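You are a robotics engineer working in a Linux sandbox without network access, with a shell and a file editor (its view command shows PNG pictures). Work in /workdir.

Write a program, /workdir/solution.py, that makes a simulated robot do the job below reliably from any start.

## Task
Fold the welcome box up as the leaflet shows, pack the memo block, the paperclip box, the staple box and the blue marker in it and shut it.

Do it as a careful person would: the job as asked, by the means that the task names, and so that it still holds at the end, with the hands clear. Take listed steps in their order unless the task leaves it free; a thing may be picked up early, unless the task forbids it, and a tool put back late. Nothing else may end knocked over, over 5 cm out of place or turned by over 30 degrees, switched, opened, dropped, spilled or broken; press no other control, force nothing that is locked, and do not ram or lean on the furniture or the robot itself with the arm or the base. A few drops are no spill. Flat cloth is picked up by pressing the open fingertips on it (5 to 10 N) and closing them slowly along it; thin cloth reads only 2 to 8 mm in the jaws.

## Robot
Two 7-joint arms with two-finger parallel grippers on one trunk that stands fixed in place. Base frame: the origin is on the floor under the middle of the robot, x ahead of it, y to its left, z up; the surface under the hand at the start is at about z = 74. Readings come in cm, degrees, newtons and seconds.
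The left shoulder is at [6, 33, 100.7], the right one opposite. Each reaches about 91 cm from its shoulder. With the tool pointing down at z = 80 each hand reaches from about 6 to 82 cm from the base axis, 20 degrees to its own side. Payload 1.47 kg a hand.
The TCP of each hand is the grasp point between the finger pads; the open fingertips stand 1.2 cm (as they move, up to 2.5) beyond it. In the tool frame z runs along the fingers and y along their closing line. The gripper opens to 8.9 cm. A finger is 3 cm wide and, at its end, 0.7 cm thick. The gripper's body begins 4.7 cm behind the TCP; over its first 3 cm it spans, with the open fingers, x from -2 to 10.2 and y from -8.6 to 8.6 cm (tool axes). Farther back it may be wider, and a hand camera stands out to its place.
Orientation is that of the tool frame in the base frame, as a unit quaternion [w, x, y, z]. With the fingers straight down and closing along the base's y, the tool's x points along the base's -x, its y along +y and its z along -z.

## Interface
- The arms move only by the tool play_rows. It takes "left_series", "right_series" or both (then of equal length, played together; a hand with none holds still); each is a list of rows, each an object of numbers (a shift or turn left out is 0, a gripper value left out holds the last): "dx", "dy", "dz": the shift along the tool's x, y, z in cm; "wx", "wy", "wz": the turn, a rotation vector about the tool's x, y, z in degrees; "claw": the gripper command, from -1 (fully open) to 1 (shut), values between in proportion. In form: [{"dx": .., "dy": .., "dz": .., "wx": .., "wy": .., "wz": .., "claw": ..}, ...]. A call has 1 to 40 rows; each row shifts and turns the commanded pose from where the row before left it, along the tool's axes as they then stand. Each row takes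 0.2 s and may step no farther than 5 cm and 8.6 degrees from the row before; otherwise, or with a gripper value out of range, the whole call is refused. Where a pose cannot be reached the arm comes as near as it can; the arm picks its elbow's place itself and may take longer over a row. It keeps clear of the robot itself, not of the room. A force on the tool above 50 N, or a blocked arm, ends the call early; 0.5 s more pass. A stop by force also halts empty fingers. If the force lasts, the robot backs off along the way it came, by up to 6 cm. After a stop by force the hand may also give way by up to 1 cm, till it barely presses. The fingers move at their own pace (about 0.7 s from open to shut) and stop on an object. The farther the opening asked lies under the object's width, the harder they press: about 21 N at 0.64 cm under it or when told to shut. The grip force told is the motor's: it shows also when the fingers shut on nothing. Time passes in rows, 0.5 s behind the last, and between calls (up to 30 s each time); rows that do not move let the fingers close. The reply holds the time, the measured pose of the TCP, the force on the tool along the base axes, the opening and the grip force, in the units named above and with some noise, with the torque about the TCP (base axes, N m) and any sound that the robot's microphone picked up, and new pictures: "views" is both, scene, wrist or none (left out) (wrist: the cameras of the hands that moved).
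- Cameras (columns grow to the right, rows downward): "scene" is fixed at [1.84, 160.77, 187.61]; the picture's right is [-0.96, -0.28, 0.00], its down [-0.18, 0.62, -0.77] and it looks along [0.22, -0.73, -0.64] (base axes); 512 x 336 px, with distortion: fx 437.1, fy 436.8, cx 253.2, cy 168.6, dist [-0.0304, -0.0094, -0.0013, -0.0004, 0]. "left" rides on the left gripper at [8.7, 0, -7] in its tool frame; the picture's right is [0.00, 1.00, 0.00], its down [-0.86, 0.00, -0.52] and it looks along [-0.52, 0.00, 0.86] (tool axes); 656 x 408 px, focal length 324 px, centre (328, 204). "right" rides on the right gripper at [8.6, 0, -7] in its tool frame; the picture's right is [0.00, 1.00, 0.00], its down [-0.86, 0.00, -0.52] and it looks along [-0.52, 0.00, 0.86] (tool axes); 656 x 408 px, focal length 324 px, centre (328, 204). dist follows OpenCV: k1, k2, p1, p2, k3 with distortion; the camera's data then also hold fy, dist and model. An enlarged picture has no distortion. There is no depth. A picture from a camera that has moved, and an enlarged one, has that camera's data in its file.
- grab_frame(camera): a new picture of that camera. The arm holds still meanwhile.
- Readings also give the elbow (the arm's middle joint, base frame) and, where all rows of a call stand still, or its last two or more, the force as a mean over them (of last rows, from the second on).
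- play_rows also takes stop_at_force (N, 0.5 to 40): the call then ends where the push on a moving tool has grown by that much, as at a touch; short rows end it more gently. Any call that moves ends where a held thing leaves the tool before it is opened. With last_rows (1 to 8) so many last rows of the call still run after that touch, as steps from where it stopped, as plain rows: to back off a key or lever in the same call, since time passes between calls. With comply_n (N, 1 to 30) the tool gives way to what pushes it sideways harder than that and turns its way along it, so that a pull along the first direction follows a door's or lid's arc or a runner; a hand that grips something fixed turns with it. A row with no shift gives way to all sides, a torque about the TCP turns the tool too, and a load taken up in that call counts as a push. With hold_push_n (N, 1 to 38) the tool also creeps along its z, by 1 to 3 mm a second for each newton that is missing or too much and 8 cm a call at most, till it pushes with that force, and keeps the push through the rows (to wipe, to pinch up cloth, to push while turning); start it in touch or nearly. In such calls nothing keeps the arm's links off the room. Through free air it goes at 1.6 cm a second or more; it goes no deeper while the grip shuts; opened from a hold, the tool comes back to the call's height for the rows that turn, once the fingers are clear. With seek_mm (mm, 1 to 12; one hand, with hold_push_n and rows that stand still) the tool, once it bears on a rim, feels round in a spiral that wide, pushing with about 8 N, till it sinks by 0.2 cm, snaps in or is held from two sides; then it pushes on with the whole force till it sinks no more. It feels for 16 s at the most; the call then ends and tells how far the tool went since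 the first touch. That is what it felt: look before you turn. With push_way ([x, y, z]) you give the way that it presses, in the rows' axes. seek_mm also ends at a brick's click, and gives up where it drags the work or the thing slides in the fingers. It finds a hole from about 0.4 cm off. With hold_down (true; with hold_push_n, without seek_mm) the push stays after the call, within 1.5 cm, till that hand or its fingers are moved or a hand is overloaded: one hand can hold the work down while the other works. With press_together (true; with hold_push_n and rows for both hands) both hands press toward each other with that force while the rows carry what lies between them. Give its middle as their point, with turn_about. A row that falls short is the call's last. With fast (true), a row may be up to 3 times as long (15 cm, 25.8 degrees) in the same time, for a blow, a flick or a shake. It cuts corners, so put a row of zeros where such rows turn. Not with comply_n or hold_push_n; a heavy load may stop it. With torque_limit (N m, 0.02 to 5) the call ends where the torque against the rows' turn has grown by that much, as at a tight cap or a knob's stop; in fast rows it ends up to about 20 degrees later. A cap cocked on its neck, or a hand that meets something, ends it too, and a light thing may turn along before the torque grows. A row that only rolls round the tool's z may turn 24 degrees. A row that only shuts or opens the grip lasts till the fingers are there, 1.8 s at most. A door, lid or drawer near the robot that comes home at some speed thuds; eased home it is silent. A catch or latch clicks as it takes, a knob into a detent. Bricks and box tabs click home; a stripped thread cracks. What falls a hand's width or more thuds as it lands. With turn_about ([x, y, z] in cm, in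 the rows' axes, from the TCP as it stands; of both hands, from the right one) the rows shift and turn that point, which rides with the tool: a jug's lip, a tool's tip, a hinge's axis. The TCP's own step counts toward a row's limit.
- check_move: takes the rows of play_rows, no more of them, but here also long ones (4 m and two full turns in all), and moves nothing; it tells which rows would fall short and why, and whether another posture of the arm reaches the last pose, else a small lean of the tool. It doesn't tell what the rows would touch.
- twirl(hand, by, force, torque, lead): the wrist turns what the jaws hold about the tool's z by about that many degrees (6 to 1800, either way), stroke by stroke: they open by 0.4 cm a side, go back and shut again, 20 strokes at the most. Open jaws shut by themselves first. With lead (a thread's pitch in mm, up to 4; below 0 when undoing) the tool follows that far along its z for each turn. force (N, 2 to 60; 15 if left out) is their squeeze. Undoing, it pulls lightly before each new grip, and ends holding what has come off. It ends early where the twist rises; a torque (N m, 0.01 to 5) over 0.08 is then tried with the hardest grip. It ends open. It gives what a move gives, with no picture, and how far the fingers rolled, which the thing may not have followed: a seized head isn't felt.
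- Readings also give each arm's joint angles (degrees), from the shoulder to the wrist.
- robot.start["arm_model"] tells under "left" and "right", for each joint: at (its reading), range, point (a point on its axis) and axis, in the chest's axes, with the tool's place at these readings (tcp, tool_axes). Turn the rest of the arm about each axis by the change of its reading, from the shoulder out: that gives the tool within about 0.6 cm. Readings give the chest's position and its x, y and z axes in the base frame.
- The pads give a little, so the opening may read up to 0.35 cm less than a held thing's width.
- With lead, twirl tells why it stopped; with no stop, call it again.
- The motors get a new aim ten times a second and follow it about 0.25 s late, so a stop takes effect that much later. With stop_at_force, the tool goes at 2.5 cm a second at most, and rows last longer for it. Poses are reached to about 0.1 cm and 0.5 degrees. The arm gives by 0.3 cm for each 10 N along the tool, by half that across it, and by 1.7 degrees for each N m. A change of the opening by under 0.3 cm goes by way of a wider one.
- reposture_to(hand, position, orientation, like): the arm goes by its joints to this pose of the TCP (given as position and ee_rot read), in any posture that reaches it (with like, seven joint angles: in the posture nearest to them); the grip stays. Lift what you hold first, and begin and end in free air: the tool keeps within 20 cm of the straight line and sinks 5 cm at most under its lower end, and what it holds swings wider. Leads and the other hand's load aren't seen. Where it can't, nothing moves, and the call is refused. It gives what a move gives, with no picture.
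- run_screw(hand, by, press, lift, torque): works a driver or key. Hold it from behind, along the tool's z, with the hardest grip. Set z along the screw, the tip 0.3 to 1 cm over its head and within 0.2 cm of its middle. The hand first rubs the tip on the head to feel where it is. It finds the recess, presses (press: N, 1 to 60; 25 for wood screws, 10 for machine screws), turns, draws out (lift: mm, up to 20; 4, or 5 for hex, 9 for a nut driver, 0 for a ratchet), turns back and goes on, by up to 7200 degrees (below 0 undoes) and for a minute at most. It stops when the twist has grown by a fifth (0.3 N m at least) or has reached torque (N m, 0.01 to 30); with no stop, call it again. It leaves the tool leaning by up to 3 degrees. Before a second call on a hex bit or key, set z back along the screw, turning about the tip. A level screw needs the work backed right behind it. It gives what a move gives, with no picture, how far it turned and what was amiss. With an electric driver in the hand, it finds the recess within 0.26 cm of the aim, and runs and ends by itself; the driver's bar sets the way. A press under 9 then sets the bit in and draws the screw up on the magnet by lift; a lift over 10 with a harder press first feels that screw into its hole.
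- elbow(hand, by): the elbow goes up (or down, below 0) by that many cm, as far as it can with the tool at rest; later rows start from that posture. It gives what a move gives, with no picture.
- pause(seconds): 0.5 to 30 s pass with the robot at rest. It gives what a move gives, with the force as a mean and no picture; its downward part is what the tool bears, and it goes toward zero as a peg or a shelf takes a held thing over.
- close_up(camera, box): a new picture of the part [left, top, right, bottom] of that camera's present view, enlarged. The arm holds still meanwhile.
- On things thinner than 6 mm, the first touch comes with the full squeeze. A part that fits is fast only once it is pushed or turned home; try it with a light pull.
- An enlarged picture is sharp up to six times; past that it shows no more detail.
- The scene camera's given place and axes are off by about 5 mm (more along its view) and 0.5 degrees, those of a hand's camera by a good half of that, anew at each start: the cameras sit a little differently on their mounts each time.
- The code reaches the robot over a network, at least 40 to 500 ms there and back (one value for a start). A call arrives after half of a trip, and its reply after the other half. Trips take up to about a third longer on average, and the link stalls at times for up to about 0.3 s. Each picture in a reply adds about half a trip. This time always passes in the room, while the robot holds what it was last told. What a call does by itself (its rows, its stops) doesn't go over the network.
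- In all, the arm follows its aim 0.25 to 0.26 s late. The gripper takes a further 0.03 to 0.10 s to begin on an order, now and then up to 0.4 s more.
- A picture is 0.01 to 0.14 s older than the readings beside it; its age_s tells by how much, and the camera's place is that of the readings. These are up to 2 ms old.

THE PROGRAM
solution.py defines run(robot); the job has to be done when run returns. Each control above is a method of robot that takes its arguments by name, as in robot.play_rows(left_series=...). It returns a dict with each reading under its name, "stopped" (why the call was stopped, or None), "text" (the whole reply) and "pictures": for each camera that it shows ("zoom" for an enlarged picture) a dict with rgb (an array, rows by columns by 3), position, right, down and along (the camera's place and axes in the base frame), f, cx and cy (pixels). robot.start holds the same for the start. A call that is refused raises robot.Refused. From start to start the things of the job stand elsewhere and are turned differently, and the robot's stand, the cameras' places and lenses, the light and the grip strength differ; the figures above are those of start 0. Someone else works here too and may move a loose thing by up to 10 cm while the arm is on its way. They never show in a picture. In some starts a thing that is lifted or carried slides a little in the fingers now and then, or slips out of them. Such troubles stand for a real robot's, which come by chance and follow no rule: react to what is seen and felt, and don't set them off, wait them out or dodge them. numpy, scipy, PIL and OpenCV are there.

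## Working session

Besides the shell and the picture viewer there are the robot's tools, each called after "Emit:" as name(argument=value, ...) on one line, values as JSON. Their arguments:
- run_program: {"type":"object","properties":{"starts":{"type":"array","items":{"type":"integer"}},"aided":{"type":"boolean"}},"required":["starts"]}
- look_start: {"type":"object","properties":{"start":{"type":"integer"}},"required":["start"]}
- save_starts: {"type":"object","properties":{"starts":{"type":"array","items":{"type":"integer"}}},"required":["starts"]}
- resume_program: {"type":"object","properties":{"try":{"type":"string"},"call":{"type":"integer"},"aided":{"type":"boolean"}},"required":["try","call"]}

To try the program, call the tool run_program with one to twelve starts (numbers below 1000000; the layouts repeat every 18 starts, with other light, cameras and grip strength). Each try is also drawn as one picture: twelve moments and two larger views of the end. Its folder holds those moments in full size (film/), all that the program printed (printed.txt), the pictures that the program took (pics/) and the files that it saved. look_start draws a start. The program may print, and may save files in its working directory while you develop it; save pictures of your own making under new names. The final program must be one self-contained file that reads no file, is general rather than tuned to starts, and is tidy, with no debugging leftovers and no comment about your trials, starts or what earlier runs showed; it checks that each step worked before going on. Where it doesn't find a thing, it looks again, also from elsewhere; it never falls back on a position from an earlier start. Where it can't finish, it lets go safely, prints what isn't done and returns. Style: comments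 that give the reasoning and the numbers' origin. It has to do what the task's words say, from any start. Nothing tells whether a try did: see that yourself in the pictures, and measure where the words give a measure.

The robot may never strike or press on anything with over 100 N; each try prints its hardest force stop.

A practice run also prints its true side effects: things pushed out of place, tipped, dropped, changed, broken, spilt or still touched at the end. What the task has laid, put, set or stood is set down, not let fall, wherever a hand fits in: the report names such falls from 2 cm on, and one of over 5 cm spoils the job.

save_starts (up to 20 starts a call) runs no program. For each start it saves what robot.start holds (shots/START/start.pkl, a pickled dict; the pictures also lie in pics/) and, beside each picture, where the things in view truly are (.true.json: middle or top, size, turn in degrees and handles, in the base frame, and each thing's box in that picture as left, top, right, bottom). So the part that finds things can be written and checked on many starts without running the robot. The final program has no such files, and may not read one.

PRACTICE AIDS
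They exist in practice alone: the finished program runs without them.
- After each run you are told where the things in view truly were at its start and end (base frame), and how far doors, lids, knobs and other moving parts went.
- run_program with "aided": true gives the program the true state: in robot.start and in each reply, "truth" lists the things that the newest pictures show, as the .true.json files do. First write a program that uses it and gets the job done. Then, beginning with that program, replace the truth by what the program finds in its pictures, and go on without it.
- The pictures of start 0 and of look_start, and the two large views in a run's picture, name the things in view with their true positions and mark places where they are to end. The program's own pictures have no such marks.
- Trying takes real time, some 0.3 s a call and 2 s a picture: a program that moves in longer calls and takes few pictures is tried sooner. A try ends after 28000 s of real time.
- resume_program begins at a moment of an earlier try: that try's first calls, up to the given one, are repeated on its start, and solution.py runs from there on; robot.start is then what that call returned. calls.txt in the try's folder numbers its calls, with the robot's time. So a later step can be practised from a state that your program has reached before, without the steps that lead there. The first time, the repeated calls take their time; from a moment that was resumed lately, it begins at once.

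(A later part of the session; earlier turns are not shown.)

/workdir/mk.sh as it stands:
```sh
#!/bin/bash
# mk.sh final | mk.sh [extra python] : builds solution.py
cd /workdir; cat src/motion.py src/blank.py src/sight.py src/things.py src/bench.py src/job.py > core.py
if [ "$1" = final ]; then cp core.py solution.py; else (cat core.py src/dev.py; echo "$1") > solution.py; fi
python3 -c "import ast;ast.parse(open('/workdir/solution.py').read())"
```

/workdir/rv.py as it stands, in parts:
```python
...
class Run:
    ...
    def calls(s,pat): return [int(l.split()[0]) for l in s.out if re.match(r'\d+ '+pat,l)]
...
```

View /workdir/v/a.png

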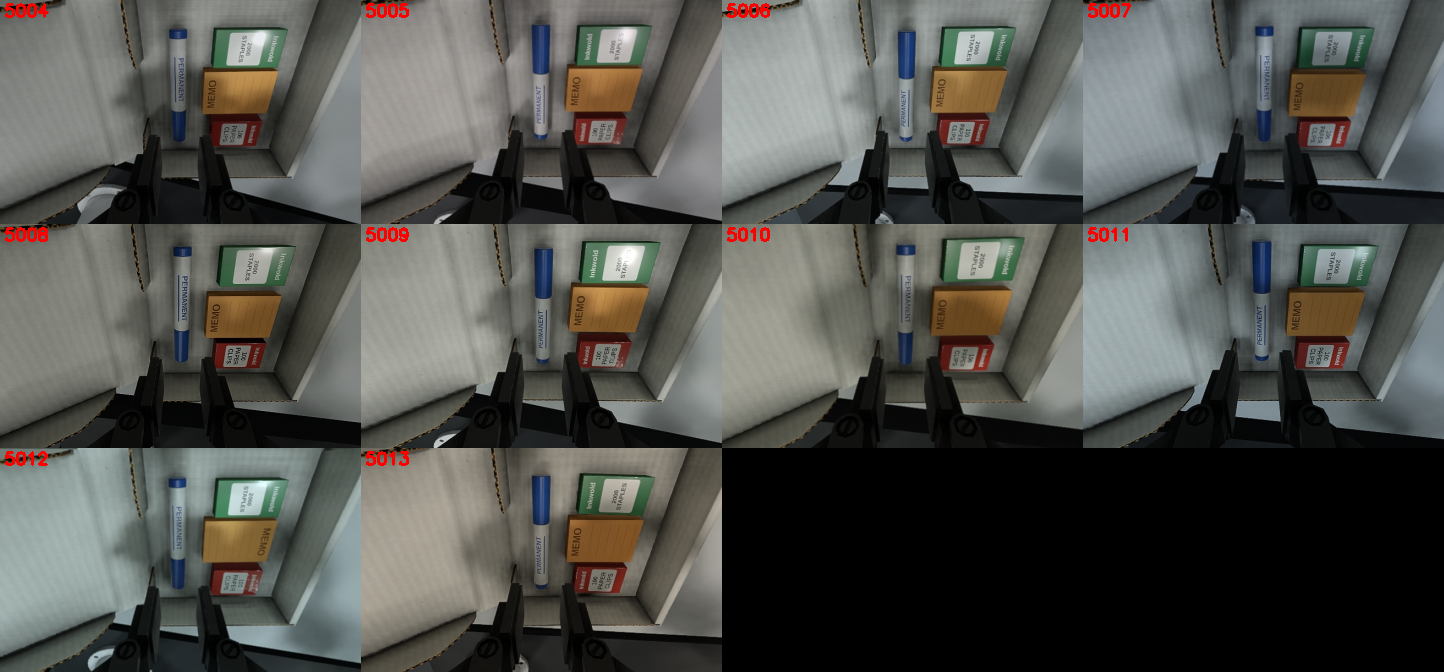

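```bash
cd /workdir && cat > t26.py <<'E'
# pictures before and after each retry in packing (survey = two reposture_to in a row followed by two grabs)
import sys,glob,cv2,numpy as np
tiles=[]
for st in sys.argv[2:]:
    d=glob.glob(f'runs/{sys.argv[1]}_start{st}')[0]
    names=[l.split()[3] for l in open(d+'/calls.txt') if l[:1].isdigit()]
    pics=[p for p in sorted(glob.glob(d+'/pics/*.png')) if not p.split('/')[-1].startswith('000')]; grabs=[i for i,n in enumerate(names) if n=='grab_frame']
    hov=[i for i in grabs if names[i-2:i]==['check_move','play_rows']]
    for i in range(380,len(names)-4):
        if names[i:i+4]==['reposture_to']*2+['grab_frame']*2:
            for k in (max(h for h in hov if h<i),min(h for h in hov if h>i)):
                im=cv2.resize(cv2.imread(pics[grabs.index(k)]),None,fx=.55,fy=.55,interpolation=cv2.INTER_AREA); cv2.putText(im,f'{st}:{k+1}',(4,16),0,.55,(0,0,255),2); tiles.append(im)
while len(tiles)%4: tiles.append(0*tiles[0])
cv2.imwrite('v/a.png',np.vstack([np.hstack(tiles[i:i+4]) for i in range(0,len(tiles),4)]))
E
python3 t26.py 063 5005 5008 5011 5012 5013
```

```text
(no output)
```

View /workdir/v/a.png

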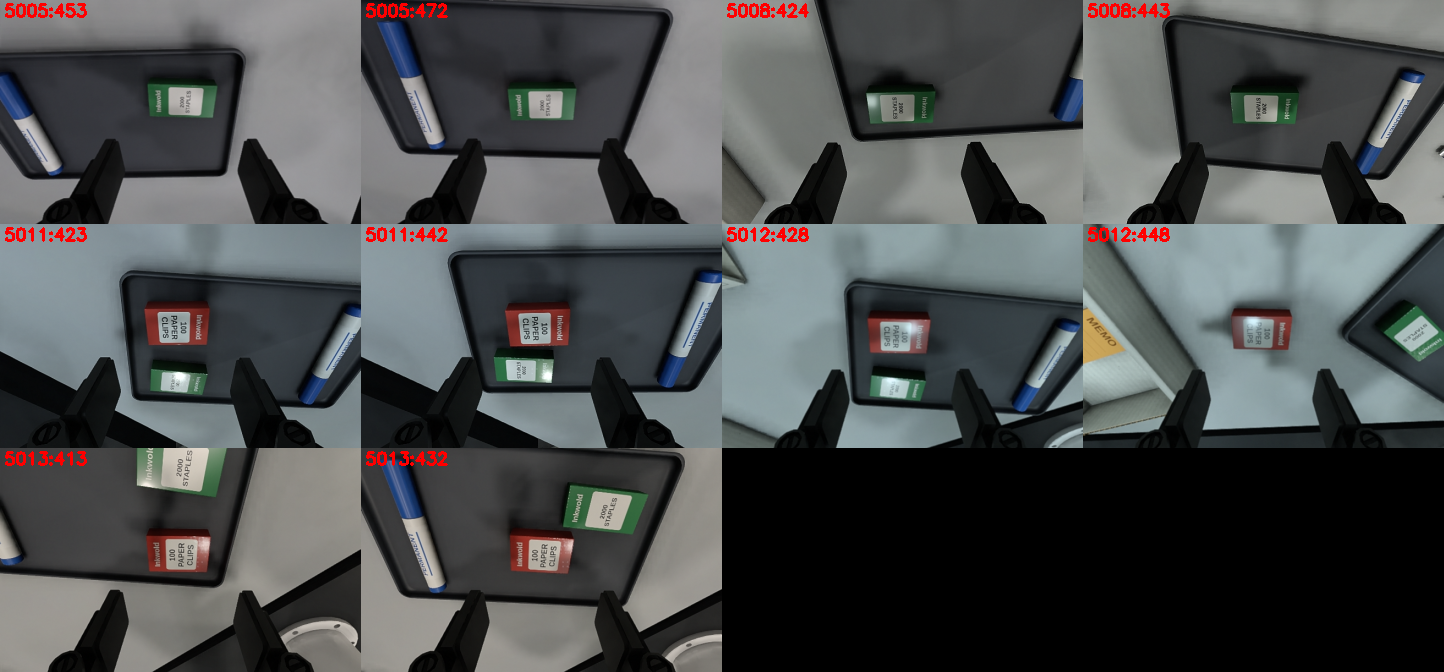

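```bash
cd /workdir && ./mk.sh "HOOK=inject({})"
```

```text
(no output)
```

Emit:
run_program(starts=[70012,70013,70014,70015,70016,70017,70018,70019,70020,70021], aided=true)

```text
start 70012: the program ran to its end; ended at 1054 s after 531 calls; force stops 0; side effects: none; picture: runs/064_start70012/film.png
truly, at the start (base frame, cm): welcome box middle [40.9, 15.9, 74.1], turned -6.0 degrees; memo block middle [54.2, -22.8, 75.3], turned 159.0 degrees; welcome box inside top [40.9, 16.1, 74.3], turned -6.0 degrees; paperclip box middle [61.4, -29.3, 75.4], turned 75.0 degrees; staple box middle [63.5, -22.0, 75.3], turned 68.0 degrees; blue marker middle [45.8, -20.3, 75.3], turned -17.0 degrees; welcome box right side middle [53.0, 14.7, 74.1], turned to 0.0 degrees (shut 90.0, open 0.0); welcome box front wall middle [39.7, 4.2, 74.1], turned to -0.0 degrees (shut 90.0, open 0.0); welcome box leaflet middle [67.3, 18.1, 87.3], turned -96.0 degrees; welcome box right front ear middle [51.9, 3.0, 74.1], turned to -0.0 degrees (shut 90.0, open 0.0); welcome box wall top middle [39.4, 1.4, 74.1], turned to -0.0 degrees (shut 90.0, open 0.0); welcome box back wall middle [42.0, 27.6, 74.1], turned to -0.0 degrees (shut 90.0, open 0.0); welcome box left side middle [28.7, 17.1, 74.1], turned to 0.0 degrees (shut 90.0, open 0.0); welcome box right back ear middle [54.2, 26.3, 74.1], turned to 0.0 degrees (shut 90.0, open 0.0); welcome box inner wall middle [39.2, -1.4, 74.1], turned to -0.0 degrees (shut 90.0, open 0.0); welcome box left front ear middle [27.6, 5.4, 74.1], turned to -0.0 degrees (shut 90.0, open 0.0)
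truly, at the end (base frame, cm): welcome box wall top middle [42.8, 15.2, 79.2], turned to 91.0 degrees (shut 90.0, open 0.0); welcome box lid flap middle [42.6, 16.0, 77.2], turned to 87.4 degrees (shut 90.0, open 0.0); welcome box front wall middle [42.9, 14.9, 76.7], turned to 89.4 degrees (shut 90.0, open 0.0); welcome box inner wall middle [42.7, 15.6, 76.7], turned to 88.2 degrees (shut 90.0, open 0.0); welcome box lid middle [40.5, 24.5, 79.3], turned to 92.3 degrees (shut 90.0, open 0.0); welcome box back wall middle [38.5, 32.8, 76.7], turned to 87.6 degrees (shut 90.0, open 0.0); welcome box left lid wing middle [31.9, 22.1, 77.3], turned to 97.0 degrees (shut 90.0, open 0.0); welcome box leaflet middle [67.3, 18.1, 87.3], turned -96.0 degrees; welcome box left side middle [31.3, 21.6, 76.7], turned to 89.5 degrees (shut 90.0, open 0.0); welcome box right side middle [50.1, 26.1, 76.7], turned to 89.9 degrees (shut 90.0, open 0.0); stationery tray middle [54.6, -22.8, 74.7], turned 71.0 degrees
truly, parts that move: welcome box right side turns from 90 (shut) to 0 (open) degrees: 0 at the start, 0 to 156.1 on the way, 89.9 at the end; welcome box front wall turns from 90 (shut) to 0 (open) degrees: -0 at the start, -0 to 90.7 on the way, 89.4 at the end; welcome box right front ear turns from 90 (shut) to 0 (open) degrees: -0 at the start, -63 to 158 on the way, 89.6 at the end; welcome box wall top turns from 90 (shut) to 0 (open) degrees: -0 at the start, -0 to 97.4 on the way, 91 at the end; welcome box back wall turns from 90 (shut) to 0 (open) degrees: -0 at the start, -0.2 to 90.8 on the way, 87.6 at the end; welcome box left side turns from 90 (shut) to 0 (open) degrees: 0 at the start, 0 to 146 on the way, 89.5 at the end; welcome box right back ear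 turns from 90 (shut) to 0 (open) degrees: 0 at the start, -63 to 160.1 on the way, 89.5 at the end; welcome box inner wall turns from 90 (shut) to 0 (open) degrees: -0 at the start, -0 to 99.8 on the way, 88.2 at the end
done

start 70013: the program ran to its end; ended at 1140 s after 557 calls; force stops 0; side effects: none; picture: runs/064_start70013/film.png
truly, at the start (base frame, cm): welcome box middle [40.8, 19.8, 74.1], turned -17.0 degrees; memo block middle [34.6, -21.6, 75.3], turned 70.0 degrees; welcome box inside top [40.8, 19.9, 74.3], turned -17.0 degrees; paperclip box middle [28.2, -29.0, 75.4], turned -14.0 degrees; staple box middle [35.6, -30.9, 75.3], turned -21.0 degrees; blue marker middle [36.9, -13.2, 75.3], turned -106.0 degrees; welcome box right front ear middle [48.9, 4.9, 74.1], turned to -0.0 degrees (shut 90.0, open 0.0); welcome box front wall middle [37.3, 8.6, 74.1], turned to -0.0 degrees (shut 90.0, open 0.0); welcome box right side middle [52.4, 16.1, 74.1], turned to 0.0 degrees (shut 90.0, open 0.0); welcome box wall top middle [36.4, 5.8, 74.1], turned to -0.0 degrees (shut 90.0, open 0.0); welcome box inner wall middle [35.6, 3.1, 74.1], turned to -0.0 degrees (shut 90.0, open 0.0); welcome box leaflet middle [68.8, 9.1, 87.3], turned -103.0 degrees; blue marker cap middle [41.5, -14.5, 75.3], turned -105.0 degrees; stationery tray middle [34.5, -22.1, 74.7], turned -18.0 degrees; welcome box left front ear middle [25.6, 12.2, 74.1], turned to -0.0 degrees (shut 90.0, open 0.0); welcome box right back ear middle [55.9, 27.3, 74.1], turned to 0.0 degrees (shut 90.0, open 0.0)
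truly, at the end (base frame, cm): welcome box middle [41.2, 22.3, 74.1], turned 26.0 degrees; welcome box wall top middle [45.0, 14.3, 79.2], turned to 91.1 degrees (shut 90.0, open 0.0); welcome box front wall middle [45.2, 14.0, 76.7], turned to 89.4 degrees (shut 90.0, open 0.0); welcome box lid flap middle [44.7, 15.1, 77.2], turned to 87.4 degrees (shut 90.0, open 0.0); welcome box inner wall middle [44.9, 14.7, 76.7], turned to 88.1 degrees (shut 90.0, open 0.0); welcome box leaflet middle [68.8, 9.1, 87.3], turned -103.0 degrees; welcome box lid middle [40.9, 22.9, 79.3], turned to 92.3 degrees (shut 90.0, open 0.0); welcome box left side middle [32.5, 18.1, 76.7], turned to 89.7 degrees (shut 90.0, open 0.0); welcome box back wall middle [37.1, 30.6, 76.7], turned to 87.6 degrees (shut 90.0, open 0.0); welcome box right side middle [49.8, 26.5, 76.7], turned to 90.4 degrees (shut 90.0, open 0.0); stationery tray middle [34.5, -22.1, 74.7], turned -18.0 degrees
truly, parts that move: welcome box right front ear turns from 90 (shut) to 0 (open) degrees: -0 at the start, -58.4 to 160.4 on the way, 89.6 at the end; welcome box front wall turns from 90 (shut) to 0 (open) degrees: -0 at the start, -0 to 90.6 on the way, 89.4 at the end; welcome box right side turns from 90 (shut) to 0 (open) degrees: 0 at the start, 0 to 154.6 on the way, 90.4 at the end; welcome box wall top turns from 90 (shut) to 0 (open) degrees: -0 at the start, -0 to 97.6 on the way, 91.1 at the end; welcome box inner wall turns from 90 (shut) to 0 (open) degrees: -0 at the start, -0 to 109.8 on the way, 88.1 at the end; welcome box left front ear turns from 90 (shut) to 0 (open) degrees: -0 at the start, -38.1 to 159 on the way, 89.6 at the end; welcome box right back ear turns from 90 (shut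) to 0 (open) degrees: 0 at the start, -58.3 to 159.8 on the way, 89.9 at the end; welcome box lid turns from 90 (shut) to 0 (open) degrees: 0 at the start, -1.9 to 92.3 on the way, 92.3 at the end
Trouble: a finger has landed on the paperclip box or on a neighbour.
done

start 70014: the program ran to its end; ended at 1053 s after 543 calls; force stops 0; side effects: none; picture: runs/064_start70014/film.png
truly, at the start (base frame, cm): welcome box middle [48.9, 20.3, 74.1], turned -8.0 degrees; memo block middle [57.3, -15.0, 75.3], turned -172.0 degrees; welcome box inside top [48.9, 20.5, 74.3], turned -8.0 degrees; paperclip box middle [66.9, -17.1, 75.4], turned 104.0 degrees; staple box middle [65.0, -9.7, 75.3], turned 97.0 degrees; blue marker middle [48.8, -16.9, 75.3], turned 13.0 degrees; blue marker cap middle [47.8, -12.2, 75.3], turned 13.0 degrees; welcome box left side middle [36.8, 21.9, 74.1], turned to 0.0 degrees (shut 90.0, open 0.0); stationery tray middle [57.8, -14.9, 74.7], turned 100.0 degrees; welcome box left front ear middle [35.2, 10.3, 74.1], turned to -0.0 degrees (shut 90.0, open 0.0); welcome box front wall middle [47.3, 8.7, 74.1], turned to -0.0 degrees (shut 90.0, open 0.0); welcome box left back ear middle [38.3, 33.5, 74.1], turned to 0.0 degrees (shut 90.0, open 0.0); welcome box back wall middle [50.4, 31.9, 74.1], turned to -0.0 degrees (shut 90.0, open 0.0); welcome box wall top middle [47.0, 5.8, 74.1], turned to -0.0 degrees (shut 90.0, open 0.0); welcome box inner wall middle [46.6, 3.0, 74.1], turned to -0.0 degrees (shut 90.0, open 0.0); welcome box right side middle [61.0, 18.7, 74.1], turned to 0.0 degrees (shut 90.0, open 0.0)
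truly, at the end (base frame, cm): welcome box wall top middle [48.9, 11.0, 79.2], turned to 91.7 degrees (shut 90.0, open 0.0); welcome box front wall middle [49.0, 10.7, 76.7], turned to 89.5 degrees (shut 90.0, open 0.0); welcome box lid flap middle [48.7, 11.8, 77.2], turned to 87.3 degrees (shut 90.0, open 0.0); welcome box inner wall middle [48.8, 11.4, 76.7], turned to 87.5 degrees (shut 90.0, open 0.0); welcome box back wall middle [44.3, 28.5, 76.7], turned to 87.5 degrees (shut 90.0, open 0.0); welcome box lid middle [46.5, 20.2, 79.3], turned to 92.3 degrees (shut 90.0, open 0.0); stationery tray middle [57.8, -14.9, 74.7], turned 100.0 degrees; welcome box left side middle [37.3, 17.1, 76.7], turned to 90.0 degrees (shut 90.0, open 0.0); welcome box right side middle [55.9, 22.0, 76.7], turned to 91.1 degrees (shut 90.0, open 0.0); welcome box leaflet middle [75.1, 23.2, 87.3], turned -94.0 degrees
truly, parts that move: welcome box left side turns from 90 (shut) to 0 (open) degrees: 0 at the start, 0 to 148.9 on the way, 90 at the end; welcome box left front ear turns from 90 (shut) to 0 (open) degrees: -0 at the start, -37.3 to 160.7 on the way, 89.6 at the end; welcome box front wall turns from 90 (shut) to 0 (open) degrees: -0 at the start, -0 to 90.7 on the way, 89.5 at the end; welcome box left back ear turns from 90 (shut) to 0 (open) degrees: 0 at the start, -37.2 to 161.7 on the way, 89.5 at the end; welcome box back wall turns from 90 (shut) to 0 (open) degrees: -0 at the start, -0 to 90.9 on the way, 87.5 at the end; welcome box wall top turns from 90 (shut) to 0 (open) degrees: -0 at the start, -0 to 97.6 on the way, 91.7 at the end; welcome box inner wall turns from 90 (shut) to 0 (open) degrees: -0 at the start, -0 to 109.5 on the way, 87.5 at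 the end; welcome box right side turns from 90 (shut) to 0 (open) degrees: 0 at the start, 0 to 156.3 on the way, 91.1 at the end
done

start 70015: the program ran to its end; ended at 1095 s after 534 calls; force stops 0; side effects: none; picture: runs/064_start70015/film.png
truly, at the start (base frame, cm): welcome box middle [41.1, -0.6, 74.1], turned 12.0 degrees; memo block middle [54.6, -32.8, 75.3], turned -180.0 degrees; welcome box inside top [41.0, -0.4, 74.3], turned 12.0 degrees; paperclip box middle [63.8, -36.2, 75.4], turned 96.0 degrees; staple box middle [63.0, -28.7, 75.3], turned 89.0 degrees; blue marker middle [45.9, -33.5, 75.3], turned 5.0 degrees; welcome box right side middle [53.0, 2.0, 74.1], turned to 0.0 degrees (shut 90.0, open 0.0); welcome box front wall middle [43.6, -12.0, 74.1], turned to -0.0 degrees (shut 90.0, open 0.0); welcome box right front ear middle [55.5, -9.5, 74.1], turned to -0.0 degrees (shut 90.0, open 0.0); welcome box wall top middle [44.2, -14.9, 74.1], turned to -0.0 degrees (shut 90.0, open 0.0); welcome box inner wall middle [44.8, -17.6, 74.1], turned to -0.0 degrees (shut 90.0, open 0.0); welcome box leaflet middle [69.0, 6.6, 87.3], turned -77.0 degrees; welcome box back wall middle [38.6, 10.9, 74.1], turned to -0.0 degrees (shut 90.0, open 0.0); welcome box right back ear middle [50.5, 13.4, 74.1], turned to 0.0 degrees (shut 90.0, open 0.0); welcome box left side middle [29.1, -3.2, 74.1], turned to 0.0 degrees (shut 90.0, open 0.0); welcome box left front ear middle [31.6, -14.6, 74.1], turned to -0.0 degrees (shut 90.0, open 0.0)
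truly, at the end (base frame, cm): welcome box middle [39.7, 19.9, 74.1], turned 5.0 degrees; welcome box wall top middle [40.5, 11.0, 79.2], turned to 90.7 degrees (shut 90.0, open 0.0); welcome box lid flap middle [40.4, 11.9, 77.3], turned to 87.8 degrees (shut 90.0, open 0.0); welcome box front wall middle [40.5, 10.7, 76.7], turned to 89.4 degrees (shut 90.0, open 0.0); welcome box inner wall middle [40.5, 11.4, 76.7], turned to 88.5 degrees (shut 90.0, open 0.0); welcome box lid middle [39.6, 20.6, 79.3], turned to 91.8 degrees (shut 90.0, open 0.0); welcome box back wall middle [38.8, 29.1, 76.7], turned to 87.5 degrees (shut 90.0, open 0.0); welcome box leaflet middle [69.0, 6.6, 87.3], turned -77.0 degrees; welcome box left side middle [30.0, 18.9, 76.7], turned to 89.8 degrees (shut 90.0, open 0.0); welcome box right side middle [49.2, 20.8, 76.7], turned to 91.0 degrees (shut 90.0, open 0.0)
truly, parts that move: welcome box right side turns from 90 (shut) to 0 (open) degrees: 0 at the start, 0 to 152.8 on the way, 91 at the end; welcome box front wall turns from 90 (shut) to 0 (open) degrees: -0 at the start, -0 to 90.6 on the way, 89.4 at the end; welcome box right front ear turns from 90 (shut) to 0 (open) degrees: -0 at the start, -52 to 158.5 on the way, 89.6 at the end; welcome box wall top turns from 90 (shut) to 0 (open) degrees: -0 at the start, -0 to 97.6 on the way, 90.7 at the end; welcome box inner wall turns from 90 (shut) to 0 (open) degrees: -0 at the start, -0 to 108.3 on the way, 88.5 at the end; welcome box back wall turns from 90 (shut) to 0 (open) degrees: -0 at the start, -0 to 90.9 on the way, 87.5 at the end; welcome box right back ear turns from 90 (shut) to 0 (open) degrees: 0 at the start, -51.9 to 161.1 on the way, 90 at the end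; welcome box left side turns from 90 (shut) to 0 (open) degrees: 0 at the start, 0 to 145.8 on the way, 89.8 at the end
done

start 70016: the program ran to its end; ended at 1020 s after 549 calls; force stops 0; side effects: none; picture: runs/064_start70016/film.png
truly, at the start (base frame, cm): welcome box middle [45.5, 22.4, 74.1], turned -11.0 degrees; memo block middle [44.7, -31.7, 75.3], turned 103.0 degrees; welcome box inside top [45.5, 22.6, 74.3], turned -11.0 degrees; paperclip box middle [43.3, -41.3, 75.4], turned 19.0 degrees; staple box middle [50.6, -38.9, 75.3], turned 12.0 degrees; blue marker middle [42.1, -23.3, 75.3], turned -73.0 degrees; welcome box front wall middle [43.3, 10.9, 74.1], turned to -0.0 degrees (shut 90.0, open 0.0); welcome box wall top middle [42.8, 8.0, 74.1], turned to -0.0 degrees (shut 90.0, open 0.0); welcome box inner wall middle [42.2, 5.3, 74.1], turned to -0.0 degrees (shut 90.0, open 0.0); welcome box right front ear middle [55.3, 8.6, 74.1], turned to -0.0 degrees (shut 90.0, open 0.0); welcome box left front ear middle [31.3, 13.1, 74.1], turned to -0.0 degrees (shut 90.0, open 0.0); welcome box right side middle [57.5, 20.1, 74.1], turned to 0.0 degrees (shut 90.0, open 0.0); blue marker cap middle [46.7, -21.9, 75.3], turned -73.0 degrees; welcome box left side middle [33.5, 24.7, 74.1], turned to 0.0 degrees (shut 90.0, open 0.0); stationery tray middle [44.9, -32.1, 74.7], turned 15.0 degrees; welcome box back wall middle [47.7, 33.9, 74.1], turned to -0.0 degrees (shut 90.0, open 0.0)
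truly, at the end (base frame, cm): welcome box middle [44.2, 20.1, 74.1], turned 21.0 degrees; welcome box wall top middle [47.4, 11.8, 79.3], turned to 89.9 degrees (shut 90.0, open 0.0); welcome box lid flap middle [47.1, 12.6, 77.3], turned to 87.8 degrees (shut 90.0, open 0.0); welcome box front wall middle [47.5, 11.5, 76.7], turned to 89.4 degrees (shut 90.0, open 0.0); welcome box inner wall middle [47.3, 12.2, 76.7], turned to 89.3 degrees (shut 90.0, open 0.0); welcome box lid middle [44.0, 20.7, 79.3], turned to 91.8 degrees (shut 90.0, open 0.0); welcome box back wall middle [40.9, 28.7, 76.7], turned to 87.5 degrees (shut 90.0, open 0.0); welcome box left side middle [35.2, 16.6, 76.7], turned to 89.7 degrees (shut 90.0, open 0.0); welcome box right side middle [53.3, 23.5, 76.7], turned to 89.8 degrees (shut 90.0, open 0.0); welcome box leaflet middle [77.8, 9.9, 87.3], turned -80.0 degrees
truly, parts that move: welcome box front wall turns from 90 (shut) to 0 (open) degrees: -0 at the start, -0 to 90.7 on the way, 89.4 at the end; welcome box wall top turns from 90 (shut) to 0 (open) degrees: -0 at the start, -0 to 96.9 on the way, 89.9 at the end; welcome box inner wall turns from 90 (shut) to 0 (open) degrees: -0 at the start, -0 to 109.4 on the way, 89.3 at the end; welcome box right front ear turns from 90 (shut) to 0 (open) degrees: -0 at the start, -55.3 to 158.8 on the way, 89.6 at the end; welcome box left front ear turns from 90 (shut) to 0 (open) degrees: -0 at the start, -27.9 to 159.9 on the way, 89.6 at the end; welcome box right side turns from 90 (shut) to 0 (open) degrees: 0 at the start, 0 to 153.7 on the way, 89.8 at the end; welcome box left side turns from 90 (shut) to 0 (open) degrees: 0 at the start, 0 to 146.5 on the way, 89.7 at the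 end; welcome box back wall turns from 90 (shut) to 0 (open) degrees: -0 at the start, -0.6 to 90.8 on the way, 87.5 at the end
done

start 70017: the program ran to its end; ended at 1042 s after 532 calls; force stops 0; side effects: none; picture: runs/064_start70017/film.png
truly, at the start (base frame, cm): welcome box middle [56.7, 21.8, 74.1], turned 1.0 degrees; memo block middle [61.3, -23.2, 75.3], turned -45.0 degrees; welcome box inside top [56.7, 22.0, 74.3], turned 1.0 degrees; paperclip box middle [57.4, -14.2, 75.4], turned -129.0 degrees; staple box middle [52.5, -20.1, 75.3], turned -136.0 degrees; blue marker middle [68.0, -28.9, 75.3], turned 139.0 degrees; welcome box left front ear middle [44.8, 9.7, 74.1], turned to -0.0 degrees (shut 90.0, open 0.0); welcome box front wall middle [57.0, 10.1, 74.1], turned to -0.0 degrees (shut 90.0, open 0.0); welcome box wall top middle [57.1, 7.2, 74.1], turned to -0.0 degrees (shut 90.0, open 0.0); welcome box left side middle [44.5, 21.5, 74.1], turned to 0.0 degrees (shut 90.0, open 0.0); welcome box inner wall middle [57.2, 4.3, 74.1], turned to -0.0 degrees (shut 90.0, open 0.0); stationery tray middle [61.0, -22.8, 74.7], turned -133.0 degrees; welcome box right front ear middle [69.2, 10.3, 74.1], turned to -0.0 degrees (shut 90.0, open 0.0); welcome box left back ear middle [44.3, 33.2, 74.1], turned to 0.0 degrees (shut 90.0, open 0.0); blue marker cap middle [64.8, -32.5, 75.3], turned 139.0 degrees; welcome box back wall middle [56.4, 33.5, 74.1], turned to -0.0 degrees (shut 90.0, open 0.0)
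truly, at the end (base frame, cm): welcome box wall top middle [56.3, 3.3, 79.2], turned to 90.8 degrees (shut 90.0, open 0.0); welcome box front wall middle [56.3, 3.0, 76.7], turned to 89.4 degrees (shut 90.0, open 0.0); welcome box lid flap middle [56.1, 4.2, 77.2], turned to 87.4 degrees (shut 90.0, open 0.0); welcome box inner wall middle [56.2, 3.7, 76.7], turned to 88.4 degrees (shut 90.0, open 0.0); welcome box back wall middle [52.3, 21.0, 76.7], turned to 87.6 degrees (shut 90.0, open 0.0); welcome box lid middle [54.2, 12.7, 79.3], turned to 92.3 degrees (shut 90.0, open 0.0); stationery tray middle [61.0, -22.8, 74.7], turned -133.0 degrees; welcome box left lid wing middle [45.5, 10.4, 77.3], turned to 96.9 degrees (shut 90.0, open 0.0); welcome box left side middle [44.9, 9.9, 76.7], turned to 89.9 degrees (shut 90.0, open 0.0); welcome box right side middle [63.7, 14.1, 76.7], turned to 90.1 degrees (shut 90.0, open 0.0)
truly, parts that move: welcome box left front ear turns from 90 (shut) to 0 (open) degrees: -0 at the start, -31.6 to 161 on the way, 89.6 at the end; welcome box front wall turns from 90 (shut) to 0 (open) degrees: -0 at the start, -0 to 90.6 on the way, 89.4 at the end; welcome box wall top turns from 90 (shut) to 0 (open) degrees: -0 at the start, -0 to 97.6 on the way, 90.8 at the end; welcome box left side turns from 90 (shut) to 0 (open) degrees: 0 at the start, 0 to 147.5 on the way, 89.9 at the end; welcome box inner wall turns from 90 (shut) to 0 (open) degrees: -0 at the start, -0 to 110.2 on the way, 88.4 at the end; welcome box right front ear turns from 90 (shut) to 0 (open) degrees: -0 at the start, -62.6 to 158.7 on the way, 89.6 at the end; welcome box left back ear turns from 90 (shut) to 0 (open) degrees: 0 at the start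, -31.5 to 160.5 on the way, 89.8 at the end; welcome box back wall turns from 90 (shut) to 0 (open) degrees: -0 at the start, -0.1 to 90.8 on the way, 87.6 at the end
done

start 70018: the program ran to its end; ended at 311 s after 144 calls; force stops 0; side effects: none; picture: runs/064_start70018/film.png
truly, at the start (base frame, cm): welcome box middle [51.0, 27.9, 74.1], turned 1.0 degrees; memo block middle [44.6, -19.8, 75.3], turned -98.0 degrees; welcome box inside top [51.0, 28.0, 74.3], turned 1.0 degrees; paperclip box middle [49.4, -11.2, 75.4], turned 178.0 degrees; staple box middle [41.7, -10.9, 75.3], turned 171.0 degrees; blue marker middle [44.1, -28.5, 75.3], turned 86.0 degrees; stationery tray middle [44.7, -19.3, 74.7], turned 174.0 degrees; welcome box left front ear middle [39.0, 16.0, 74.1], turned to -0.0 degrees (shut 90.0, open 0.0); blue marker cap middle [39.3, -28.2, 75.3], turned 87.0 degrees; welcome box left side middle [38.8, 27.7, 74.1], turned to 0.0 degrees (shut 90.0, open 0.0); welcome box front wall middle [51.2, 16.1, 74.1], turned to -0.0 degrees (shut 90.0, open 0.0); welcome box wall top middle [51.2, 13.3, 74.1], turned to -0.0 degrees (shut 90.0, open 0.0); welcome box inner wall middle [51.2, 10.4, 74.1], turned to -0.0 degrees (shut 90.0, open 0.0); welcome box left back ear middle [38.6, 39.4, 74.1], turned to 0.0 degrees (shut 90.0, open 0.0); welcome box back wall middle [50.8, 39.6, 74.1], turned to -0.0 degrees (shut 90.0, open 0.0); welcome box right front ear middle [63.4, 16.3, 74.1], turned to -0.0 degrees (shut 90.0, open 0.0)
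truly, at the end (base frame, cm): welcome box middle [51.0, 27.9, 74.1], turned 1.0 degrees; memo block middle [44.6, -19.8, 75.3], turned -98.0 degrees; welcome box inside top [51.0, 28.0, 74.3], turned 1.0 degrees; paperclip box middle [49.4, -11.2, 75.4], turned 178.0 degrees; staple box middle [41.7, -10.9, 75.3], turned 171.0 degrees; blue marker middle [44.1, -28.5, 75.3], turned 86.0 degrees; welcome box back wall middle [50.8, 39.6, 74.1], turned to -0.0 degrees (shut 90.0, open 0.0); stationery tray middle [44.7, -19.3, 74.7], turned 174.0 degrees; welcome box right back ear middle [63.0, 39.7, 74.1], turned to 0.0 degrees (shut 90.0, open 0.0); welcome box lid middle [50.7, 50.8, 74.1], turned to 0.0 degrees (shut 90.0, open 0.0); welcome box left back ear middle [38.6, 39.4, 74.1], turned to 0.0 degrees (shut 90.0, open 0.0); blue marker cap middle [39.3, -28.2, 75.3], turned 87.0 degrees; welcome box right side middle [63.2, 28.0, 74.1], turned to 0.0 degrees (shut 90.0, open 0.0); welcome box leaflet middle [75.7, 22.3, 87.3], turned -90.0 degrees; welcome box right lid wing middle [61.9, 51.3, 74.1], turned to 0.0 degrees (shut 90.0, open 0.0); welcome box left side middle [38.8, 27.7, 74.1], turned to 0.0 degrees (shut 90.0, open 0.0)
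truly, parts that move: welcome box left front ear turns from 90 (shut) to 0 (open) degrees: -0 at the start, -0 to -0 on the way, -0 at the end; welcome box left side turns from 90 (shut) to 0 (open) degrees: 0 at the start, 0 to 0 on the way, 0 at the end; welcome box front wall turns from 90 (shut) to 0 (open) degrees: -0 at the start, -0 to -0 on the way, -0 at the end; welcome box wall top turns from 90 (shut) to 0 (open) degrees: -0 at the start, -0 to -0 on the way, -0 at the end; welcome box inner wall turns from 90 (shut) to 0 (open) degrees: -0 at the start, -0 to -0 on the way, -0 at the end; welcome box left back ear turns from 90 (shut) to 0 (open) degrees: 0 at the start, 0 to 0 on the way, 0 at the end; welcome box back wall turns from 90 (shut) to 0 (open) degrees: -0 at the start, -0 to -0 on the way, -0 at the end; welcome box right front ear turns from 90 (shut) to 0 (open) degrees: -0 at the start, -0 to -0 on the way, -0 at the end
Trouble: the box is nowhere to be seen.
Trouble: the box is nowhere to be seen.
Trouble: the box is nowhere to be seen.
Trouble: the box is nowhere to be seen.
Trouble: the box is nowhere to be seen.
Trouble: the box is nowhere to be seen.
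Trouble: the box is nowhere to be seen.
Trouble: the box is nowhere to be seen.
Not done: find the blank

start 70019: the program ran to its end; ended at 1016 s after 549 calls; force stops 0; side effects: none; picture: runs/064_start70019/film.png
truly, at the start (base frame, cm): welcome box middle [48.1, 29.4, 74.1], turned -7.0 degrees; memo block middle [47.8, -12.1, 75.3], turned -172.0 degrees; welcome box inside top [48.1, 29.6, 74.3], turned -7.0 degrees; paperclip box middle [57.4, -14.2, 75.4], turned 104.0 degrees; staple box middle [55.5, -6.8, 75.3], turned 97.0 degrees; blue marker middle [39.3, -14.0, 75.3], turned 13.0 degrees; blue marker cap middle [38.3, -9.3, 75.3], turned 13.0 degrees; stationery tray middle [48.3, -12.0, 74.7], turned 100.0 degrees; welcome box front wall middle [46.6, 17.8, 74.1], turned to -0.0 degrees (shut 90.0, open 0.0); welcome box wall top middle [46.3, 14.9, 74.1], turned to -0.0 degrees (shut 90.0, open 0.0); welcome box left front ear middle [34.5, 19.3, 74.1], turned to -0.0 degrees (shut 90.0, open 0.0); welcome box inner wall middle [45.9, 12.1, 74.1], turned to -0.0 degrees (shut 90.0, open 0.0); welcome box left side middle [36.0, 31.0, 74.1], turned to 0.0 degrees (shut 90.0, open 0.0); welcome box right front ear middle [58.7, 16.3, 74.1], turned to -0.0 degrees (shut 90.0, open 0.0); blue plug middle [58.3, -32.8, 74.6], turned 0.0 degrees; welcome box right side middle [60.2, 27.9, 74.1], turned to 0.0 degrees (shut 90.0, open 0.0)
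truly, at the end (base frame, cm): welcome box middle [44.2, 19.9, 74.1], turned 4.0 degrees; welcome box wall top middle [44.9, 11.1, 79.2], turned to 91.3 degrees (shut 90.0, open 0.0); welcome box lid flap middle [44.8, 11.9, 77.5], turned to 88.3 degrees (shut 90.0, open 0.0); welcome box front wall middle [44.9, 10.7, 76.7], turned to 89.4 degrees (shut 90.0, open 0.0); welcome box inner wall middle [44.8, 11.5, 76.7], turned to 87.9 degrees (shut 90.0, open 0.0); welcome box lid middle [44.2, 20.6, 79.4], turned to 91.3 degrees (shut 90.0, open 0.0); welcome box back wall middle [43.6, 29.1, 76.7], turned to 87.6 degrees (shut 90.0, open 0.0); stationery tray middle [48.9, -11.8, 74.7], turned 100.0 degrees; welcome box left side middle [34.6, 19.2, 76.7], turned to 89.7 degrees (shut 90.0, open 0.0); welcome box right side middle [53.8, 20.6, 76.7], turned to 91.1 degrees (shut 90.0, open 0.0); welcome box leaflet middle [73.9, 33.3, 87.3], turned -99.0 degrees
truly, parts that move: welcome box front wall turns from 90 (shut) to 0 (open) degrees: -0 at the start, -0 to 90.8 on the way, 89.4 at the end; welcome box wall top turns from 90 (shut) to 0 (open) degrees: -0 at the start, -0 to 97.2 on the way, 91.3 at the end; welcome box left front ear turns from 90 (shut) to 0 (open) degrees: -0 at the start, -28 to 159.6 on the way, 89.6 at the end; welcome box inner wall turns from 90 (shut) to 0 (open) degrees: -0 at the start, -0 to 109.5 on the way, 87.9 at the end; welcome box left side turns from 90 (shut) to 0 (open) degrees: 0 at the start, 0 to 146.8 on the way, 89.7 at the end; welcome box right front ear turns from 90 (shut) to 0 (open) degrees: -0 at the start, -58.7 to 158.1 on the way, 89.6 at the end; welcome box right side turns from 90 (shut) to 0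 (open) degrees: 0 at the start, 0 to 154.7 on the way, 91.1 at the end; welcome box back wall turns from 90 (shut) to 0 (open) degrees: -0 at the start, -2.5 to 90.9 on the way, 87.6 at the end
Trouble: the fingers missed the paperclip box.
done

start 70020: the program ran to its end; ended at 930 s after 519 calls; force stops 0; side effects: none; picture: runs/064_start70020/film.png
truly, at the start (base frame, cm): welcome box middle [38.1, 29.9, 74.1], turned 23.0 degrees; memo block middle [45.4, -11.5, 75.3], turned -31.0 degrees; welcome box inside top [38.1, 30.0, 74.3], turned 23.0 degrees; paperclip box middle [39.4, -3.8, 75.4], turned -115.0 degrees; staple box middle [36.1, -10.7, 75.3], turned -122.0 degrees; blue marker middle [53.2, -15.4, 75.3], turned 153.0 degrees; green plug middle [61.1, -34.6, 74.6], turned 0.0 degrees; black plug middle [57.2, -36.8, 74.6], turned 0.0 degrees; blue marker cap middle [51.0, -19.6, 75.3], turned 153.0 degrees; welcome box front wall middle [42.7, 19.1, 74.1], turned to -0.0 degrees (shut 90.0, open 0.0); welcome box wall top middle [43.8, 16.4, 74.1], turned to -0.0 degrees (shut 90.0, open 0.0); welcome box inner wall middle [45.0, 13.8, 74.1], turned to -0.0 degrees (shut 90.0, open 0.0); welcome box left side middle [26.9, 25.1, 74.1], turned to 0.0 degrees (shut 90.0, open 0.0); welcome box left front ear middle [31.5, 14.3, 74.1], turned to -0.0 degrees (shut 90.0, open 0.0); wiring chart middle [87.7, -61.0, 88.7], turned -90.0 degrees; welcome box right side middle [49.4, 34.6, 74.1], turned to 0.0 degrees (shut 90.0, open 0.0)
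truly, at the end (base frame, cm): welcome box wall top middle [37.9, 18.1, 79.2], turned to 91.2 degrees (shut 90.0, open 0.0); welcome box lid flap middle [37.6, 18.8, 77.4], turned to 87.9 degrees (shut 90.0, open 0.0); welcome box front wall middle [38.1, 17.8, 76.7], turned to 89.4 degrees (shut 90.0, open 0.0); welcome box lid middle [33.9, 26.8, 79.4], turned to 91.7 degrees (shut 90.0, open 0.0); welcome box left side middle [25.4, 22.1, 76.7], turned to 89.6 degrees (shut 90.0, open 0.0); stationery tray middle [44.9, -11.2, 74.7], turned -119.0 degrees; welcome box right side middle [43.0, 30.2, 76.7], turned to 90.1 degrees (shut 90.0, open 0.0); welcome box back wall middle [30.3, 34.5, 76.7], turned to 87.5 degrees (shut 90.0, open 0.0)
truly, parts that move: welcome box front wall turns from 90 (shut) to 0 (open) degrees: -0 at the start, -0 to 90.7 on the way, 89.4 at the end; welcome box wall top turns from 90 (shut) to 0 (open) degrees: -0 at the start, -0 to 97.8 on the way, 91.2 at the end; welcome box inner wall turns from 90 (shut) to 0 (open) degrees: -0 at the start, -0 to 109.8 on the way, 88 at the end; welcome box left side turns from 90 (shut) to 0 (open) degrees: 0 at the start, 0 to 146.8 on the way, 89.6 at the end; welcome box left front ear turns from 90 (shut) to 0 (open) degrees: -0 at the start, -27.9 to 159 on the way, 89.6 at the end; welcome box right side turns from 90 (shut) to 0 (open) degrees: 0 at the start, 0 to 153 on the way, 90.1 at the end; welcome box right front ear turns from 90 (shut) to 0 (open) degrees: -0 at the start, -52.7 to 160.9 on the way, 89.6 at the end; welcome box back wall turns from 90 (shut) to 0 (open) degrees: -0 at the start, -0.1 to 90.8 on the way, 87.5 at the end
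done

start 70021: the program ran to its end; ended at 937 s after 545 calls; force stops 0; side effects: none; picture: runs/064_start70021/film.png
truly, at the start (base frame, cm): welcome box middle [45.7, 18.2, 74.1], turned 3.0 degrees; memo block middle [55.0, -18.9, 75.3], turned -18.0 degrees; welcome box inside top [45.7, 18.4, 74.3], turned 3.0 degrees; paperclip box middle [47.4, -12.8, 75.4], turned -102.0 degrees; staple box middle [45.8, -20.2, 75.3], turned -109.0 degrees; blue marker middle [63.5, -20.9, 75.3], turned 166.0 degrees; stationery tray middle [54.5, -18.8, 74.7], turned -106.0 degrees; welcome box inner wall middle [46.6, 0.8, 74.1], turned to -0.0 degrees (shut 90.0, open 0.0); blue marker cap middle [62.3, -25.6, 75.3], turned 167.0 degrees; welcome box front wall middle [46.3, 6.5, 74.1], turned to -0.0 degrees (shut 90.0, open 0.0); welcome box left side middle [33.5, 17.6, 74.1], turned to 0.0 degrees (shut 90.0, open 0.0); welcome box wall top middle [46.4, 3.6, 74.1], turned to -0.0 degrees (shut 90.0, open 0.0); welcome box left front ear middle [34.1, 5.9, 74.1], turned to -0.0 degrees (shut 90.0, open 0.0); welcome box back wall middle [45.1, 29.9, 74.1], turned to -0.0 degrees (shut 90.0, open 0.0); welcome box right side middle [57.9, 18.8, 74.1], turned to 0.0 degrees (shut 90.0, open 0.0); blue plug middle [58.3, -37.8, 74.6], turned 0.0 degrees
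truly, at the end (base frame, cm): welcome box wall top middle [45.9, 12.4, 79.2], turned to 90.8 degrees (shut 90.0, open 0.0); welcome box lid flap middle [45.8, 13.2, 77.7], turned to 88.8 degrees (shut 90.0, open 0.0); welcome box front wall middle [46.0, 12.1, 76.7], turned to 89.4 degrees (shut 90.0, open 0.0); welcome box lid middle [44.4, 21.9, 79.6], turned to 90.5 degrees (shut 90.0, open 0.0); welcome box back wall middle [42.9, 30.3, 76.7], turned to 87.5 degrees (shut 90.0, open 0.0); welcome box left lid wing middle [35.6, 20.0, 77.6], turned to 98.5 degrees (shut 90.0, open 0.0); welcome box left side middle [34.9, 19.5, 76.7], turned to 89.6 degrees (shut 90.0, open 0.0); welcome box right side middle [54.0, 22.7, 76.7], turned to 90.3 degrees (shut 90.0, open 0.0); stationery tray middle [54.5, -18.8, 74.7], turned -106.0 degrees; welcome box leaflet middle [72.0, 28.9, 87.3], turned -93.0 degrees
truly, parts that move: welcome box inner wall turns from 90 (shut) to 0 (open) degrees: -0 at the start, -0 to 100.7 on the way, 88.4 at the end; welcome box front wall turns from 90 (shut) to 0 (open) degrees: -0 at the start, -0 to 90.7 on the way, 89.4 at the end; welcome box left side turns from 90 (shut) to 0 (open) degrees: 0 at the start, 0 to 148.5 on the way, 89.6 at the end; welcome box wall top turns from 90 (shut) to 0 (open) degrees: -0 at the start, -0 to 98.1 on the way, 90.8 at the end; welcome box left front ear turns from 90 (shut) to 0 (open) degrees: -0 at the start, -35.7 to 161.1 on the way, 89.6 at the end; welcome box back wall turns from 90 (shut) to 0 (open) degrees: -0 at the start, -0.1 to 90.8 on the way, 87.5 at the end; welcome box right side turns from 90 (shut) to 0 (open) degrees: 0 at the start, 0 to 156.4 on the way, 90.3 at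 the end; welcome box right front ear turns from 90 (shut) to 0 (open) degrees: -0 at the start, -64.1 to 160.4 on the way, 89.6 at the end
Trouble: the fingers missed the paperclip box.
done
```

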